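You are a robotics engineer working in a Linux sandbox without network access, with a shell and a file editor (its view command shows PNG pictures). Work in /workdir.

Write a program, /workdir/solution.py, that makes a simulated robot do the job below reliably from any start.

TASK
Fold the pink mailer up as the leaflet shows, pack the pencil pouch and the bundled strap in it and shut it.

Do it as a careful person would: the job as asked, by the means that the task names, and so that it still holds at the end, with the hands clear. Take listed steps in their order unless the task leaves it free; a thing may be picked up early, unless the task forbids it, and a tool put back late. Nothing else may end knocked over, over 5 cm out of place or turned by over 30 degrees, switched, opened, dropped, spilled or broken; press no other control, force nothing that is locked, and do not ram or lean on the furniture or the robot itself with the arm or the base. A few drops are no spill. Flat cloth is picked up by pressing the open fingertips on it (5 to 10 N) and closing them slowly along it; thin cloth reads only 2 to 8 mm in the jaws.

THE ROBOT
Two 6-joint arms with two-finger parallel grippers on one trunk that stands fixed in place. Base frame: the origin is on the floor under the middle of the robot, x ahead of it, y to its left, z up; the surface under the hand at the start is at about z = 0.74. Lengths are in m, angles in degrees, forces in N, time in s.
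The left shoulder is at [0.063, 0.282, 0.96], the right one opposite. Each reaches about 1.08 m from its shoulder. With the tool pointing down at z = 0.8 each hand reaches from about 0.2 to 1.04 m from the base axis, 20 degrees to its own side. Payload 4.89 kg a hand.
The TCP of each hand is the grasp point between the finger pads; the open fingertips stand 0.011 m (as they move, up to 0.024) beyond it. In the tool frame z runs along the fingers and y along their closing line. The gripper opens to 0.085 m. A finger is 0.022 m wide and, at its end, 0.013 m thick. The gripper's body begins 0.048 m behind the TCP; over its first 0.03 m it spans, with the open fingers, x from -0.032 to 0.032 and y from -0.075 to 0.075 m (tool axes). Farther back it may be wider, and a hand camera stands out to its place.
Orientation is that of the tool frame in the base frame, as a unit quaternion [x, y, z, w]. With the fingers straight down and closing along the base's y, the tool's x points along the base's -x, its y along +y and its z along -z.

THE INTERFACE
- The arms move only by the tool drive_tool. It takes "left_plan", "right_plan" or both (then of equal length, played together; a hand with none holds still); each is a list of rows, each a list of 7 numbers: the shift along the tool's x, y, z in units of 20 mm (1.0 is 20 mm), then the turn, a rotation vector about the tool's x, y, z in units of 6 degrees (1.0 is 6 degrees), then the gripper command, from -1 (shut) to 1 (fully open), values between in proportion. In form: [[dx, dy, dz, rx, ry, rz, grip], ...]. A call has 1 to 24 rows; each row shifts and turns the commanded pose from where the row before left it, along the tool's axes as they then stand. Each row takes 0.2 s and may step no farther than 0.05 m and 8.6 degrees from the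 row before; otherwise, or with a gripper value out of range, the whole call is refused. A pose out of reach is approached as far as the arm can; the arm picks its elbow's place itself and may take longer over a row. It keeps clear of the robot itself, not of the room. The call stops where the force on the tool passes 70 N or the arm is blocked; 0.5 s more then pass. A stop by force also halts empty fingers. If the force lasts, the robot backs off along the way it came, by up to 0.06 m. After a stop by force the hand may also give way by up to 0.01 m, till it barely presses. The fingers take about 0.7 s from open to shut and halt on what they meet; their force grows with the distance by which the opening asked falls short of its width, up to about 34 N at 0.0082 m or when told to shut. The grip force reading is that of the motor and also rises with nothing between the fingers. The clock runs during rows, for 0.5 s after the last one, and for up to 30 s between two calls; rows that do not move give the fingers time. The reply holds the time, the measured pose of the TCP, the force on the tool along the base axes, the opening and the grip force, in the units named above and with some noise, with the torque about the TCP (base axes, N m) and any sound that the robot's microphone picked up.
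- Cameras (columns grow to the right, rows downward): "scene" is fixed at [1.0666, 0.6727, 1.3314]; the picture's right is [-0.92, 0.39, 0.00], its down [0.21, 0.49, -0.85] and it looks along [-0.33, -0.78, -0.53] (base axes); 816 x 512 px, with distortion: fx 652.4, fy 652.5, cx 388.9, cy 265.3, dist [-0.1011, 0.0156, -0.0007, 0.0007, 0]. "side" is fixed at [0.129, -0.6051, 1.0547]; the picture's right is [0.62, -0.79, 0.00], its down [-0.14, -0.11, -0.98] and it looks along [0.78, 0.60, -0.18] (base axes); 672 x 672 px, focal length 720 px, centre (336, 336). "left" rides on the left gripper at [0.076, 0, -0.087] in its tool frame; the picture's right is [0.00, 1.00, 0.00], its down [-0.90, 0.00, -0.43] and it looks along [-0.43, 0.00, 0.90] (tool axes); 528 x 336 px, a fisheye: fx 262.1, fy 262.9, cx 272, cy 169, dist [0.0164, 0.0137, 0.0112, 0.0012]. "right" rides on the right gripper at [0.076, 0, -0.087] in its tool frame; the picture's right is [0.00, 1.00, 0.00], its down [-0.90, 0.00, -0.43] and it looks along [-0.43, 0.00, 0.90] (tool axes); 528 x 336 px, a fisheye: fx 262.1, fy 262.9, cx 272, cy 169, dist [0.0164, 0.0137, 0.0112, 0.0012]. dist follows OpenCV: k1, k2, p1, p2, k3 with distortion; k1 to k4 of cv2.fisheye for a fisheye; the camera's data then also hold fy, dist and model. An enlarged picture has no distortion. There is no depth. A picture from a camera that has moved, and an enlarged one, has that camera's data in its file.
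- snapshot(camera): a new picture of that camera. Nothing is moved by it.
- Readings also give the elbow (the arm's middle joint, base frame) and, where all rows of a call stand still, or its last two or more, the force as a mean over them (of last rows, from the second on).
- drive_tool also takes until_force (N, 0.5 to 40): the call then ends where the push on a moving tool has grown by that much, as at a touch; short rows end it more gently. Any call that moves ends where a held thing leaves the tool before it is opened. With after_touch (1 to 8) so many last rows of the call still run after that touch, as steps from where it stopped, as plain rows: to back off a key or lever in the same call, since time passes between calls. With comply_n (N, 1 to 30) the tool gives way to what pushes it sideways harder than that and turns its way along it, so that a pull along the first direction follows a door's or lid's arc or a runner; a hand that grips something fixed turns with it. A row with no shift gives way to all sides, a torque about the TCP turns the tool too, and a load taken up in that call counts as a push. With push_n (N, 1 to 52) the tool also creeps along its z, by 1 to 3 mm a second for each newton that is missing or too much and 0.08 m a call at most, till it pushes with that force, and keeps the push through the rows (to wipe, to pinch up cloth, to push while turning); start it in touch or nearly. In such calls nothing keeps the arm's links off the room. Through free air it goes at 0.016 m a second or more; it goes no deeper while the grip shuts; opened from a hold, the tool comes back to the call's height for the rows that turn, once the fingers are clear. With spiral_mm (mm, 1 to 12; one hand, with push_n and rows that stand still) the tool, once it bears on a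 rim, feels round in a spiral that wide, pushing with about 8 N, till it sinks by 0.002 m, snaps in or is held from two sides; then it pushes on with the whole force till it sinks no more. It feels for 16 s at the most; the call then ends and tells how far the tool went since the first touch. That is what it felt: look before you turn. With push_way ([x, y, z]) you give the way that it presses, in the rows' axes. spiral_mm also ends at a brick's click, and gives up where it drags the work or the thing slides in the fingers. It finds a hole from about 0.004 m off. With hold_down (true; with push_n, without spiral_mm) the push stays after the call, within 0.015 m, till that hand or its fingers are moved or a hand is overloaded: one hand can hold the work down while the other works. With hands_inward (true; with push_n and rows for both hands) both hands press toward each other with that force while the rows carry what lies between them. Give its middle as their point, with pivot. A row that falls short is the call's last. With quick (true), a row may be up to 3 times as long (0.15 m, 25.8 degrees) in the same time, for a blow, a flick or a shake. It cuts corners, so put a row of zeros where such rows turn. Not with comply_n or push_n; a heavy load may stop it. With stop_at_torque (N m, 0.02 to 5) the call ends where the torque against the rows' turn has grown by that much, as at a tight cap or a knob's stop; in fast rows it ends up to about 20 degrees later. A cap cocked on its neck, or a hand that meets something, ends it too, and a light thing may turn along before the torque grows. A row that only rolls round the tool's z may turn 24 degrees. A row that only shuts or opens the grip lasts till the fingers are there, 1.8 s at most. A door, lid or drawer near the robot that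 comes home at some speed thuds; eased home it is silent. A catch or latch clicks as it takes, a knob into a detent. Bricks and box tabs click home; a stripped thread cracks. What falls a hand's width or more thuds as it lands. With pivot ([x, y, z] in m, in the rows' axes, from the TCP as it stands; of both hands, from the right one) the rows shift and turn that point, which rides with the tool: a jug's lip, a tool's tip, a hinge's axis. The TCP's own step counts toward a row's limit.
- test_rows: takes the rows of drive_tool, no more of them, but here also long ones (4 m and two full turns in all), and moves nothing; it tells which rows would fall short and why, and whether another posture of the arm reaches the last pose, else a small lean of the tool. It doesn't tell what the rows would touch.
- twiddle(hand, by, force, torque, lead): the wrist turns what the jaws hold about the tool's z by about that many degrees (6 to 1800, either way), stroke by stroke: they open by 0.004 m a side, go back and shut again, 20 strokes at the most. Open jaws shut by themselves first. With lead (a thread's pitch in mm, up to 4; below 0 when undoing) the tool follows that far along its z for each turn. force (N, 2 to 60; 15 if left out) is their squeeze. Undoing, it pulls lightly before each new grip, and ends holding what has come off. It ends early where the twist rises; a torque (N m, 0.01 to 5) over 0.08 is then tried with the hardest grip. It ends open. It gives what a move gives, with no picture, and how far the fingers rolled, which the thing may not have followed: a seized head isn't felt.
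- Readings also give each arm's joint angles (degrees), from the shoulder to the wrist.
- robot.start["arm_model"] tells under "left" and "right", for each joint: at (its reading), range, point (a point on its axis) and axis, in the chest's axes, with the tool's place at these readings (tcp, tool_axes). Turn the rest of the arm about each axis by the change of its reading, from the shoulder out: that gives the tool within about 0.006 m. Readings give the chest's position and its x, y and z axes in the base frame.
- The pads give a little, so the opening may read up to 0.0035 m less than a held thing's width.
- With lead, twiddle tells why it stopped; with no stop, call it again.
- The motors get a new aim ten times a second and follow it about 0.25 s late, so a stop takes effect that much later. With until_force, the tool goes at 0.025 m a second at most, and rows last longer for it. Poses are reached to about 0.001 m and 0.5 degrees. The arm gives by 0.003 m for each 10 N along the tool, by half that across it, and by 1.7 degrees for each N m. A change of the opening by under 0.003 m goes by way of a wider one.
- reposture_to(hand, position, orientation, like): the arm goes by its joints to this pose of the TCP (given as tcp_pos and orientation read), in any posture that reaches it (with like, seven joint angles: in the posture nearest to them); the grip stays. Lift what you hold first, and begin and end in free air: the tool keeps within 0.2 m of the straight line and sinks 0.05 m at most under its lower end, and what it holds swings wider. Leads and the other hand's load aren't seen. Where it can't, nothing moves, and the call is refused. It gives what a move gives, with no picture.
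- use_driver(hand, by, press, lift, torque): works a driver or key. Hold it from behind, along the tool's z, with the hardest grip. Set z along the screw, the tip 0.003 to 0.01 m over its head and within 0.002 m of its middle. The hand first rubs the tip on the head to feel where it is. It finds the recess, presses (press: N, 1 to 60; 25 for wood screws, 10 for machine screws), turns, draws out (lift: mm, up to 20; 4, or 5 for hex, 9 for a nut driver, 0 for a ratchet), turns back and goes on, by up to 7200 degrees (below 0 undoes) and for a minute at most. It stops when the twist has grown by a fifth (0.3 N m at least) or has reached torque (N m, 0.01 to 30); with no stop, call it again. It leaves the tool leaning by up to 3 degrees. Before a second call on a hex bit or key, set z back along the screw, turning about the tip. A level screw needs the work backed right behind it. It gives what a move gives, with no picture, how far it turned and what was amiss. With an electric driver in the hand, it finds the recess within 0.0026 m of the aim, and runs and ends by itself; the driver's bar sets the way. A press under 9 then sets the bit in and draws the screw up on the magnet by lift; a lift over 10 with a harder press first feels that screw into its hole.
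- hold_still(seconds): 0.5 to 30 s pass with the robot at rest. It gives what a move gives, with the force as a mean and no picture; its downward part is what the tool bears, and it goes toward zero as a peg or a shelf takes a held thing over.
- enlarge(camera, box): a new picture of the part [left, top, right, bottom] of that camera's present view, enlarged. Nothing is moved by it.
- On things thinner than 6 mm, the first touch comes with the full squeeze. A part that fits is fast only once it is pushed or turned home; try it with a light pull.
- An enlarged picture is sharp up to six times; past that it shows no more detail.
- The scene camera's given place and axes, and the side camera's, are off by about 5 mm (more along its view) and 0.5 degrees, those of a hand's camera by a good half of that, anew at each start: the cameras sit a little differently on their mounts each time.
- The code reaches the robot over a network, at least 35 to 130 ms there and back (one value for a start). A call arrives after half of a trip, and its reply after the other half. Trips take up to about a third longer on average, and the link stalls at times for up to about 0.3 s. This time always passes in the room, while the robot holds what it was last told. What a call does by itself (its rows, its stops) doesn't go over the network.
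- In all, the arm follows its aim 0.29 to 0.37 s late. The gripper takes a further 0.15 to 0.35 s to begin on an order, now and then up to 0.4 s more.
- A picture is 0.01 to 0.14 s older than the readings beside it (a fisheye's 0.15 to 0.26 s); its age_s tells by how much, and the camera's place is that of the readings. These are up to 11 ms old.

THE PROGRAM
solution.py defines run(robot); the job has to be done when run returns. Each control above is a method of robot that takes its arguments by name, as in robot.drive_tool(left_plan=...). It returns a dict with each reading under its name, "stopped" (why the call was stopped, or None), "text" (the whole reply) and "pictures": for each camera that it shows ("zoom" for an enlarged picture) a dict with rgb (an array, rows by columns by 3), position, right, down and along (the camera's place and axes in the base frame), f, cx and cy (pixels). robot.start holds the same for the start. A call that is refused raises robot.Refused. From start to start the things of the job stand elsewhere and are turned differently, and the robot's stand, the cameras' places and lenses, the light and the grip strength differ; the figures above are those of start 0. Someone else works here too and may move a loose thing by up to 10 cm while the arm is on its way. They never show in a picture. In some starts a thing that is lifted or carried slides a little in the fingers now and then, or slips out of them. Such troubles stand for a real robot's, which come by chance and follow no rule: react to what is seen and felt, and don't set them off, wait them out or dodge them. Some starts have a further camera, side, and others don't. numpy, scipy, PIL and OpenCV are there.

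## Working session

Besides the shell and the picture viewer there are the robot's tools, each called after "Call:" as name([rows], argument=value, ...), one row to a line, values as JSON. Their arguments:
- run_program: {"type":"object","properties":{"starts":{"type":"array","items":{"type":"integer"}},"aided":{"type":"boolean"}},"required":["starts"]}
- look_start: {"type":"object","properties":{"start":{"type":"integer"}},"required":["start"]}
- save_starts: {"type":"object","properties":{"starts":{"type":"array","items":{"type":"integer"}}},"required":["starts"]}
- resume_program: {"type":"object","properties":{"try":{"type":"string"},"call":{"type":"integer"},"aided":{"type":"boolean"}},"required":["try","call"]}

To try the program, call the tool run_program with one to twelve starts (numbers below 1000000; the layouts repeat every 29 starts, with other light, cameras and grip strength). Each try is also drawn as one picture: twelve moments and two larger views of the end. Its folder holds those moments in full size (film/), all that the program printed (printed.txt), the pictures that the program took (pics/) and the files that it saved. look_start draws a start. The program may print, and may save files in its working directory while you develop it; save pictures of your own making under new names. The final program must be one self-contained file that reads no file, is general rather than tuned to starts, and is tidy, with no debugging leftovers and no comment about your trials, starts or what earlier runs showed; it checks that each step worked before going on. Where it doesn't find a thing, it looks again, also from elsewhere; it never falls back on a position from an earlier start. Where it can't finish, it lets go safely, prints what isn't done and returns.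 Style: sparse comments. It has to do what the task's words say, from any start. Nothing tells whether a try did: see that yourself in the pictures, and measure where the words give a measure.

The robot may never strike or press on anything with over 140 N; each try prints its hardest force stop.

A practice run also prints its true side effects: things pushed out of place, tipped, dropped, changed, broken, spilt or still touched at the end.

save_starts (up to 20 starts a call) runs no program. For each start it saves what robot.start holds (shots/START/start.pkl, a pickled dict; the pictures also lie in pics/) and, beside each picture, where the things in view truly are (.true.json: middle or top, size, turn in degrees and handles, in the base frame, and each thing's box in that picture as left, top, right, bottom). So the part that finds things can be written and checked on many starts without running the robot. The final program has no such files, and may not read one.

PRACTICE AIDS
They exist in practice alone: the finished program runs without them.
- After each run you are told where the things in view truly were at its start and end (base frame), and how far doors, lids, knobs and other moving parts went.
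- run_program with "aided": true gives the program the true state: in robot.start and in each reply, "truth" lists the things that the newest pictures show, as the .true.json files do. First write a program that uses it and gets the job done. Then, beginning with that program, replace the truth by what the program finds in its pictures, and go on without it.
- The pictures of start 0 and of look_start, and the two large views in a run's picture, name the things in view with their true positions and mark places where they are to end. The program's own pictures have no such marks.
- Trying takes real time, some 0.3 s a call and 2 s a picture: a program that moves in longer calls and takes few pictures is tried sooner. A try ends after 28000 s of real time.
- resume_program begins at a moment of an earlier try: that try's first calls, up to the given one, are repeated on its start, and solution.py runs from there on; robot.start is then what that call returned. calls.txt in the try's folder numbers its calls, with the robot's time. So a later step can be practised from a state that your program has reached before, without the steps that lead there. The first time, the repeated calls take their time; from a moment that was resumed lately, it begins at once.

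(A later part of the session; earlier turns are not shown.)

```bash
cd /workdir && cat src/3_vision.py; cat dev/wrap.py; cat dev/sub.py; cat dev/build.py
```

```text
class Picture:
    """A picture of a hand camera. The mount is that camera's error: a shift and a turn in its own axes."""

    def __init__(self, data, mount):
        self.data, self.mount = data, mount
        self.place, self.axes = 1000 * vec(*data['position']), np.array([data[k] for k in ('right', 'down', 'along')])
        red, green, blue = cv2.split(cv2.GaussianBlur(data['rgb'].astype(np.float32), (0, 0), .7) + 5)
        self.reds, light = (red, red - green), np.max([red, green, blue], 0)
        self.colour = np.dstack([np.log(red / green).clip(-.35, .3), np.log(blue / green).clip(-.45, .45)])
        self.lit = light > .42 * np.percentile(light, 85)
        self.card = self.lit & (self.colour[..., 1] > -.17) & (red < 2 * green) & ((red > 1.04 * green) | (red > 250))
        self.colour[self.lit & ~self.card, 0] = self.colour[self.lit & ~self.card, 0].clip(None, .04)

    def project(self, points, mount=None):
        mount, data = self.mount if mount is None else mount, self.data
        d = ((points - self.place) @ self.axes.T - mount[:3]) @ cv2.Rodrigues(np.radians(mount[3:]))[0]
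        radius = np.hypot(d[..., 0], d[..., 1]) + 1e-9
        angle = np.arctan2(radius, d[..., 2]).clip(None, 1.5)
        scale = angle * np.polyval([*data['dist'][::-1], 1], angle ** 2) / radius
        return d[..., :2] * scale[..., None] * (data['f'], data['fy']) + (data['cx'], data['cy'])

    @staticmethod
    def read(image, pixels):
        """The image at the nearest pixels; zero outside it."""
        u, v = np.moveaxis(np.rint(pixels).astype(int), -1, 0)
        inside = (u >= 0) & (u < image.shape[1]) & (v >= 0) & (v < image.shape[0])
        values = image[v * inside, u * inside]
        values[~inside] = 0
        return values

    def match(self, points, colours, places, z):
        """For each place, how well the picture's colours at the points go with the given ones."""
        scores = []
        for some in np.array_split(places, len(places) * len(points) // 300000 + 1):
            pixels = self.project(placed(points, some, z))
            weight = self.read(self.lit, pixels)[..., None]
            count = weight.sum(1, keepdims=True) + 1e-6
            seen, wanted = (weight * (c - (weight * c).sum(1, keepdims=True) / count)
                            for c in (self.read(self.colour, pixels), colours))
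            noise = .04 ** 2 * len(points)
            scores.append((seen * wanted).sum((1, 2)) / np.sqrt(((seen ** 2).sum((1, 2)) + noise) * spread(colours)))
        return np.concatenate(scores)

    def shape(self, pixels):
        """The mask of the mailer whose rim falls on these pixels."""
        mask = np.zeros(self.lit.shape, np.uint8)
        for name in PANELS:
            cv2.fillPoly(mask, [np.rint(16 * pixels[OWNER == name]).astype(np.int32)], 1, shift=4)
        return mask > 0

    def likeness(self, mailer):
        mask = self.shape(self.project(mailer.frame.out(mailer.rim()[0])))
        return np.corrcoef(np.r_[mask[self.lit], 0, 1], np.r_[self.colour[self.lit, 0], 0, 0])[0, 1]

    def outline(self, mailer):
        """The rim points on the mailer's silhouette: their numbers, pixels and outward normals, longer where near."""
        points, along, outward = mailer.rim()
        face, sight = np.cross(outward, along), mailer.frame.into(self.place) - points
        facing = np.sum(face * unit(sight), 1)
        far_side = np.sum(outward * sight, 1) < 0
        middle, ahead, beyond, edge = (self.project(mailer.frame.out(points + d)) for d in (
            0, along, outward, face * (CARD / 2 * np.sign(facing) * far_side)[:, None]))
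        normal = unit((ahead - middle)[:, ::-1] * (1, -1) + 1e-9)
        normal *= np.sign(np.sum(normal * (beyond - middle), 1, keepdims=True) + 1e-9)
        normal *= (300 / np.linalg.norm(sight, axis=1, keepdims=True)).clip(1, 3)
        mask = self.shape(middle)
        keep = (np.abs(facing) > .2) & self.read(mask, middle - 4 * normal) & self.read(self.lit, middle - 4 * normal)
        for by in (2.5, 5):
            keep &= ~self.read(mask, middle + by * normal) & self.read(np.ones_like(mask), middle + by * normal)
        return np.flatnonzero(keep), edge[keep], normal[keep]

    def edges(self, pixels, normal, reach):
        """How far along each normal the card ends, and whether it does within the reach."""
        steps = np.arange(-reach - 3, reach + 3.1, .5)
        line = pixels[:, None] + steps[:, None] * normal[:, None]
        profiles = [ndimage.map_coordinates(image, line.T[::-1], order=1, mode='nearest').T for image in self.reds]
        drop = -ndimage.gaussian_filter1d(profiles, 2, order=1).min(0)
        peaks = (drop == ndimage.maximum_filter1d(drop, 3)) & (drop > 1.5) & (np.abs(steps) <= reach)
        peaks &= self.read(self.card, line - 3 * normal[:, None])
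        best = np.argmax((peaks * drop / (1 + .5 * (steps / reach) ** 2))[:, 1:-1], 1) + 1
        before, peak, after = (drop[np.arange(len(best)), best + i] for i in (-1, 0, 1))
        found = peaks.any(1)
        return found * (steps[best] + .25 * (after - before) / (2 * peak - before - after).clip(1e-6)), found


def spread(colours):
    return np.sum((colours - colours.mean(0)) ** 2)


MAT, PINK, GREY, BLUE, TAN, STRIPE = np.array([(-.22, -.15), (.22, .03), (0, -.05), (-.33, .4), (.03, -.17), (.24, .13)])


def search(pictures, points, colours, middle, reach, step, z):
    """The best place (x, y, yaw) for a pattern of coloured points, and its score."""
    step = np.array(step, float)
    places = middle + grid(*(s * np.arange(-(r // s), r // s + 1) for r, s in zip(reach, step)))
    for _ in range(4):
        scores = np.max([picture.match(points, colours, places, z) for picture in pictures], 0)
        best, step = places[np.argsort(-scores)[:8]], step / 2
        places = np.unique((best[:, None] + grid(*[range(-2, 3)] * 3) * step).reshape(-1, 3), axis=0)
    return best[0], scores.max()


def locate(mailer, pictures, middle, reach):
    """The mailer, folded as it is, at the place where its silhouette fits best."""
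    points, _, outward = mailer.rim()
    keep = np.unique(np.concatenate([picture.outline(mailer)[0] for picture in pictures]))
    if not any(mailer.angle.values()) or len(keep) < 40:
        inside = np.linalg.norm((points + 12 * outward)[:, None] - points, axis=2).min(1) < 8
        keep = np.flatnonzero(~inside)
    keep = keep[::len(keep) // 60 + 1]
    pattern = np.vstack([points[keep] - 13 * outward[keep], points[keep] + 13 * outward[keep]])
    colours = np.repeat([PINK, MAT], len(keep), 0)
    place, _ = search(pictures, pattern, colours, middle, reach, (18, 18, 8), mailer.frame.o[2])
    return Mailer(Frame(*place, mailer.frame.o[2]), mailer.angle)


def refold(mailer, pictures, name):
    """The mailer with one crease, or one whole side flap, folded so that it looks most like the pictures."""
    def merit(trial):
        change = abs(trial.angle[names[0]] - mailer.angle[names[0]])
        return np.mean([picture.likeness(trial) for picture in pictures]) - 3e-5 * change

    names, shapes = creases(name), SIDE_SHAPES if name in SIDE else grid(range(0, 121, 10))
    return max([mailer] + [mailer.folded(dict(zip(names, shape))) for shape in shapes], key=merit)


def fit(mailer, pictures, doubt, mounts=()):
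    """Lays the silhouette on the card's edges. Doubt tells by how much each crease's angle may be off.

    Returns the mailer and the share of the silhouette that fits. The mounts that are given are adjusted too.
    """
    names, frame = list(doubt), mailer.frame
    prior = np.r_[frame.o[:2], frame.yaw, [mailer.angle[name] for name in names], np.zeros(6 * len(mounts))]
    sigma = np.r_[20, 20, 10, list(doubt.values()), ([2] * 3 + [.3] * 3) * len(mounts)]

    def build(values):
        for mount, error in zip(mounts, values[3 + len(names):].reshape(-1, 6)):
            mount[:] = error
        return Mailer(Frame(*values[:3], frame.o[2]), {**mailer.angle, **dict(zip(names, values[3:]))})

    def depths(values, outlines):
        model = build(values)
        points = model.frame.out(model.rim()[0])
        return np.concatenate([np.sum(picture.project(points[keep]) * normal, 1) / np.sum(normal ** 2, 1)
                               for picture, (keep, _, normal) in zip(pictures, outlines)])

    values = prior.copy()
    for reach in (14, 12, 9, 6, 4, 3, 2):
        model = build(values)
        outlines = [picture.outline(model) for picture in pictures]
        edges = [picture.edges(pixels, normal, reach) for picture, (_, pixels, normal) in zip(pictures, outlines)]
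        miss, found = (np.concatenate(part) for part in zip(*edges))
        here = depths(values, outlines)
        glare = np.repeat(np.eye(len(pictures)), [len(keep) for keep, _, _ in outlines], 1)
        J = np.vstack([[10 * (depths(values + d, outlines) - here) for d in .1 * np.eye(len(values))], glare]).T
        stiffness, pull = np.r_[sigma, [.3] * len(glare)] ** -2., np.r_[prior - values, np.zeros(len(glare))]
        change = np.zeros(len(pull))
        for scale in np.array([1, .5, .3, .3, .3]) * reach:
            weighted = J.T * found / (1 + ((miss - J @ change) / scale) ** 2) ** 2
            change = np.linalg.solve(weighted @ J + np.diag(stiffness), weighted @ miss + stiffness * pull)
        values = values + change[:len(values)]
    return build(values), np.sum(found & (np.abs(miss) < 1.5)) / max(len(miss), 50)


class Item:
    """A thing to pack, known by its colour and that of a mark on its top."""

    def __init__(self, name, size, body, mark, mark_size):
        self.name, (self.length, self.width, self.height) = name, size
        self.body, self.mark, self.mark_size = body, mark, vec(*mark_size)
        self.frame = None

    def pattern(self, columns, rows, ground):
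        half = vec(self.length, self.width) / 2
        flat = grid(np.linspace(-1, 1, columns), np.linspace(-1, 1, rows)) * (half + 8)
        on, marked = (np.all(np.abs(flat) < size, 1, keepdims=True) for size in (half, self.mark_size / 2))
        heights = np.where(marked, self.height, self.height * .6)
        return np.c_[flat, heights], np.where(marked, self.mark, np.where(on, self.body, ground))

    def find(self, pictures, middle, reach, z=BENCH, ground=MAT):
        """The frame under the item, or None."""
        place, _ = search(pictures, *self.pattern(8, 5, ground), (*middle[:2], 0), (reach, reach, 90), (10, 10, 15), z)
        place, score = search(pictures, *self.pattern(30, 15, ground), place, (9, 9, 9), (3, 3, 3), z)
        return Frame(*place, z) if score > .6 else None

    def slid(self, picture, frame):
        """How far the item lies from the frame along its length, going by its end toward the frame's X."""
        points, colours = self.pattern(60, 15, MAT)
        end, shifts = points[:, 0] > self.length / 2 - 20, np.arange(-35, 36)
        places = np.array([(*frame.out(shift * ACROSS)[:2], frame.yaw) for shift in shifts])
        return shifts[np.argmax(picture.match(points[end], colours[end], places, frame.o[2]))]


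def find_bench(pictures, mailer):
    """The frame at the front left corner of the green mat under the mailer, or None."""
    xs, ys = np.arange(250, 1250, 4), np.arange(-700, 700, 4)
    cells = grid(xs, ys, [BENCH])
    green = np.zeros(len(cells), bool)
    for picture in pictures:
        red, blue = picture.read(picture.colour * picture.lit[..., None], picture.project(cells)).T
        green |= (red < -.11) & (blue < .35 * red + .03)
    patches = ndimage.label(ndimage.binary_opening(green.reshape(len(xs), -1), iterations=2))[0].ravel()
    beside = spatial.KDTree(mailer.frame.out(mailer.rim()[0])).query(cells)[0] < 12
    mat = cells[np.isin(patches, np.flatnonzero(np.bincount(patches[beside])[1:] > 15) + 1)]
    if len(mat) < 2000:
        return None
    frame = min((Frame(0, 0, mailer.frame.yaw + by) for by in range(-45, 45)),
                key=lambda frame: np.ptp(frame.into(mat)[:, :2], axis=0).prod())
    return Frame(*frame.out(frame.into(mat).min(0))[:2], frame.yaw)


import pickle, traceback, sys, time
np.set_printoptions(precision=1, suppress=True, linewidth=200)
def short(n): return ''.join(w[0] for w in n.split())
TN = {'front': 'front wall', 'back': 'back wall', 'lid': 'lid', 'tuck': 'tuck flap'}
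for h in SIDE:
    TN.update({h + ' front ear': h + ' front ear', h + ' back ear': h + ' back ear', h + ' wing': h + ' lid wing', h + ' outer': h + ' outer wall', h + ' top': h + ' wall top', h + ' inner': h + ' inner wall'})
class Count:
    def __init__(s, r, n): s.r, s.n, s.start, s.Refused = r, n, r.start, r.Refused
    def __getattr__(s, k):
        def f(**kw):
            s.n += 1
            return getattr(s.r, k)(**kw)
        return f
_fit = fit
def fit(*a):
    m, q = _fit(*a); SHARES.append(round(float(q), 2)); return m, q
SHARES = []; LOOKS = []; OUT = []
def say(*a):
    OUT.append(' '.join(map(str, a)))
class Dev(Job):
    def T(s): return {t['name'].replace('pink mailer ', ''): t for t in s.reply.get('truth', [])}
    def true_frame(s):
        T = s.T()
        if 'pink mailer' not in T: return None
        m = T['pink mailer']; a = m['yaw']
        if 'left outer wall' in T and 'right outer wall' in T:
            d = np.array(T['right outer wall']['pivot']) - T['left outer wall']['pivot']; a = np.degrees(np.arctan2(d[1], d[0]))
        return Frame(m['centre'][0] * 1000, m['centre'][1] * 1000, a)
    def where(s):
        return '/'.join('%s:%d' % (f.name, f.lineno) for f in traceback.extract_stack() if f.name in Job.__dict__ and f.name not in ('attempt', '__init__'))[-34:]
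    def status(s, seen=False):
        T, F = s.T(), s.true_frame()
        if F is None: return ''
        e = s.mailer.frame.into(F.o)
        out = 'box %.1f %.1f y%.1f t%s |' % (e[0], e[1], F.yaw - s.mailer.frame.yaw, T['pink mailer'].get('tilt'))
        for n, tn in TN.items():
            if tn in T and (abs(T[tn]['now']) > 3 or s.mailer.angle[n] > 3):
                out += ' %s=%.0f' % (short(n), T[tn]['now'])
                if seen and abs(T[tn]['now'] - s.mailer.angle[n]) > 2: out += '(%.0f)' % s.mailer.angle[n]
        return out
    def move(s, paths, **kw):
        h0 = len(s.heard); st = super().move(paths, **kw); h = next(iter(paths))
        say('  #%d' % s.robot.n, s.where(), h[0], s.stands(h).tip().round(0), 'w%.1f' % s.gap(h), 'F', (s.force(h) @ s.mailer.frame.R).round(0), s.status(), s.heard[h0:], (st or '')[:50])
        return st
    def look(s, *hands):
        P = super().look(*hands)
        LOOKS.append(dict(n=s.robot.n, where=s.where(), hands=hands, data=[p.data for p in P], state=s.state(), truth=s.T(), poses={h: (s.pose(h).p, s.pose(h).R, s.gap(h)) for h in SIDE}))
        return P
    def recognise(s, pictures, unsure):
        SHARES.clear(); ok = super().recognise(pictures, unsure); LOOKS[-1]['unsure'] = unsure
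        say('SEE #%d L%d' % (s.robot.n, len(LOOKS) - 1), s.where(), ok, SHARES, s.status(True))
        return ok
    def photos(s):
        from PIL import Image
        ims = [s.robot.snapshot(camera=c)['pictures'][c]['rgb'] for c in SIDE]
        for c in 'scene', 'side':
            d = s.robot.start['pictures'].get(c)
            if d:
                v = np.array([d['right'], d['down'], d['along']]) @ (s.mailer.frame.out(vec(0, 0, 70)) / 1000 - d['position']); u, w = v[:2] / v[2] * d['f'] + (d['cx'], d['cy']); r = .2 * d['f'] / v[2]
                H, W = d['rgb'].shape[:2]; box = [int(max(0, u - r)), int(max(0, w - r * .64)), int(min(W, u + r)), int(min(H, w + r * .64))]
                try: ims.append(s.robot.enlarge(camera=c, box=box)['pictures']['zoom']['rgb'])
                except Exception as e: say('nozoom', e)
        M = Image.new('RGB', (1320, 840))
        for i, im in enumerate(ims): M.paste(Image.fromarray(im).resize((660, 420)), (i % 2 * 660, i // 2 * 420))
        M.save('x_%d.png' % s.robot.n)
    def spot(s, item, hand):
        r = super().spot(item, hand); s.item(item, item.frame); return r
    def item(s, item, f):
        t = s.T().get(item.name)
        if t and f: say('ITEM L%d' % (len(LOOKS) - 1), item.name, 'err', f.into(np.array(t['centre']) * 1000)[:2], '%.0f' % ((t['yaw'] - f.yaw + 90) % 180 - 90), 'at', s.mailer.frame.into(np.array(t['centre']) * 1000))
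        else: say('ITEM L%d' % (len(LOOKS) - 1), item.name, f and s.mailer.frame.into(f.o))
    def state(s):
        fr = lambda f: f and [float(f.o[0]), float(f.o[1]), float(f.yaw)]
        extra = {k: v for k, v in vars(s).items() if isinstance(v, (str, bool, int, set)) and k != 'heard'}
        return dict(frame=fr(s.mailer.frame), angle={k: float(v) for k, v in s.mailer.angle.items()}, mount={h: m.tolist() for h, m in s.mount.items()},
                    bench=fr(s.bench), items=[fr(i.frame) for i in s.items], extra=extra, gaps={h: float(a.gap) for h, a in s.aim.items()})
    def restore(s, d):
        fr = lambda f: f and Frame(*f)
        s.mailer = Mailer(fr(d['frame']), d['angle']); s.bench = fr(d['bench']); vars(s).update(d['extra'])
        for h in SIDE: s.mount[h][:] = d['mount'][h]; s.rebase(h, d['gaps'][h])
        for i, f in zip(s.items, d['items']): i.frame = fr(f)
def run(robot):
    n0 = 0
    if STATE: robot.start['arm_model'] = STATE['model']; n0 = STATE['n']
    job = Dev(Count(robot, n0)); states = {}; fails = 0; t0 = time.time()
    if STATE: job.restore(STATE)
    let_go = job.let_go
    def logged():
        nonlocal fails
        e = sys.exc_info()[1]; fails += 1
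        if isinstance(e, Trouble):
            msg = 'TROUBLE #%d %s %s %s' % (job.robot.n, e, ['%s:%d' % (f.name, f.lineno) for f in traceback.extract_tb(e.__traceback__)][1:5], job.status())
            say(msg); print(msg[:260]); say('TEXT', job.reply.get('text', '')[:300].replace('\n', ' ')); job.photos()
        if fails > RETRIES: raise SystemExit
        let_go()
    job.let_go = logged
    try:
        for i, (name, step, unsure) in enumerate(job.steps()):
            if not FIRST <= i <= LAST: continue
            states[i] = dict(job.state(), n=job.robot.n, model=robot.start['arm_model'])
            say('STEP', i, name, '#%d' % job.robot.n, 't%.0f' % job.reply['time'])
            job.attempt(step, unsure)
            if i == 0:
                say('SEE', job.status(), job.mount, 'bench', job.bench.o, job.bench.yaw)
                for it in job.items: job.item(it, it.frame)
        states[LAST + 1] = dict(job.state(), n=job.robot.n, model=robot.start['arm_model'])
        job.wait(20); T = job.T(); print('done', job.status(), 'wing z', [T[n]['centre'][2] for n in T if 'wing' in n])
    except (SystemExit, Trouble): pass
    finally:
        say('END', 'real %.0f' % (time.time() - t0))
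        open('log.txt', 'w').write('\n'.join(OUT) + '\n'); pickle.dump(states, open('states.pkl', 'wb')); pickle.dump(LOOKS, open('looks.pkl', 'wb'))
def sub(p,*pairs):
    p='/workdir/'+p; s=open(p).read()
    for a,b in pairs:
        assert s.count(a)==1,(s.count(a),a)
        s=s.replace(a,b)
    open(p,'w').write(s)
# build.py [final] | [from RUN STEP] [look IDX CALL] [exp FILE] [last N] [retries N]
import sys,glob,pickle
a=sys.argv[1:]; src=''.join(open(f).read() for f in sorted(glob.glob('/workdir/src/*.py')))
opt=lambda k,d:int(a[a.index(k)+1]) if k in a else d
if 'final' not in a:
    st,first=None,0
    if 'from' in a:
        i=a.index('from'); d=sorted(glob.glob('/workdir/runs/%s*'%a[i+1]))[-1]; first=int(a[i+2]); st=pickle.load(open(d+'/states.pkl','rb'))[first]
        if 'look' in a:
            i=a.index('look'); st.update(pickle.load(open(d+'/looks.pkl','rb'))[int(a[i+1])]['state'],n=int(a[i+2]))
        print('resume',d,'call',st['n'])
    src+='\nSTATE=%r\nFIRST=%d;LAST=%d;RETRIES=%d\n'%(st,first,opt('last',99),opt('retries',0))+open('/workdir/dev/wrap.py').read()
    if 'exp' in a: src+=open('/workdir/'+a[a.index('exp')+1]).read()
open('/workdir/solution.py','w').write(src)
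```

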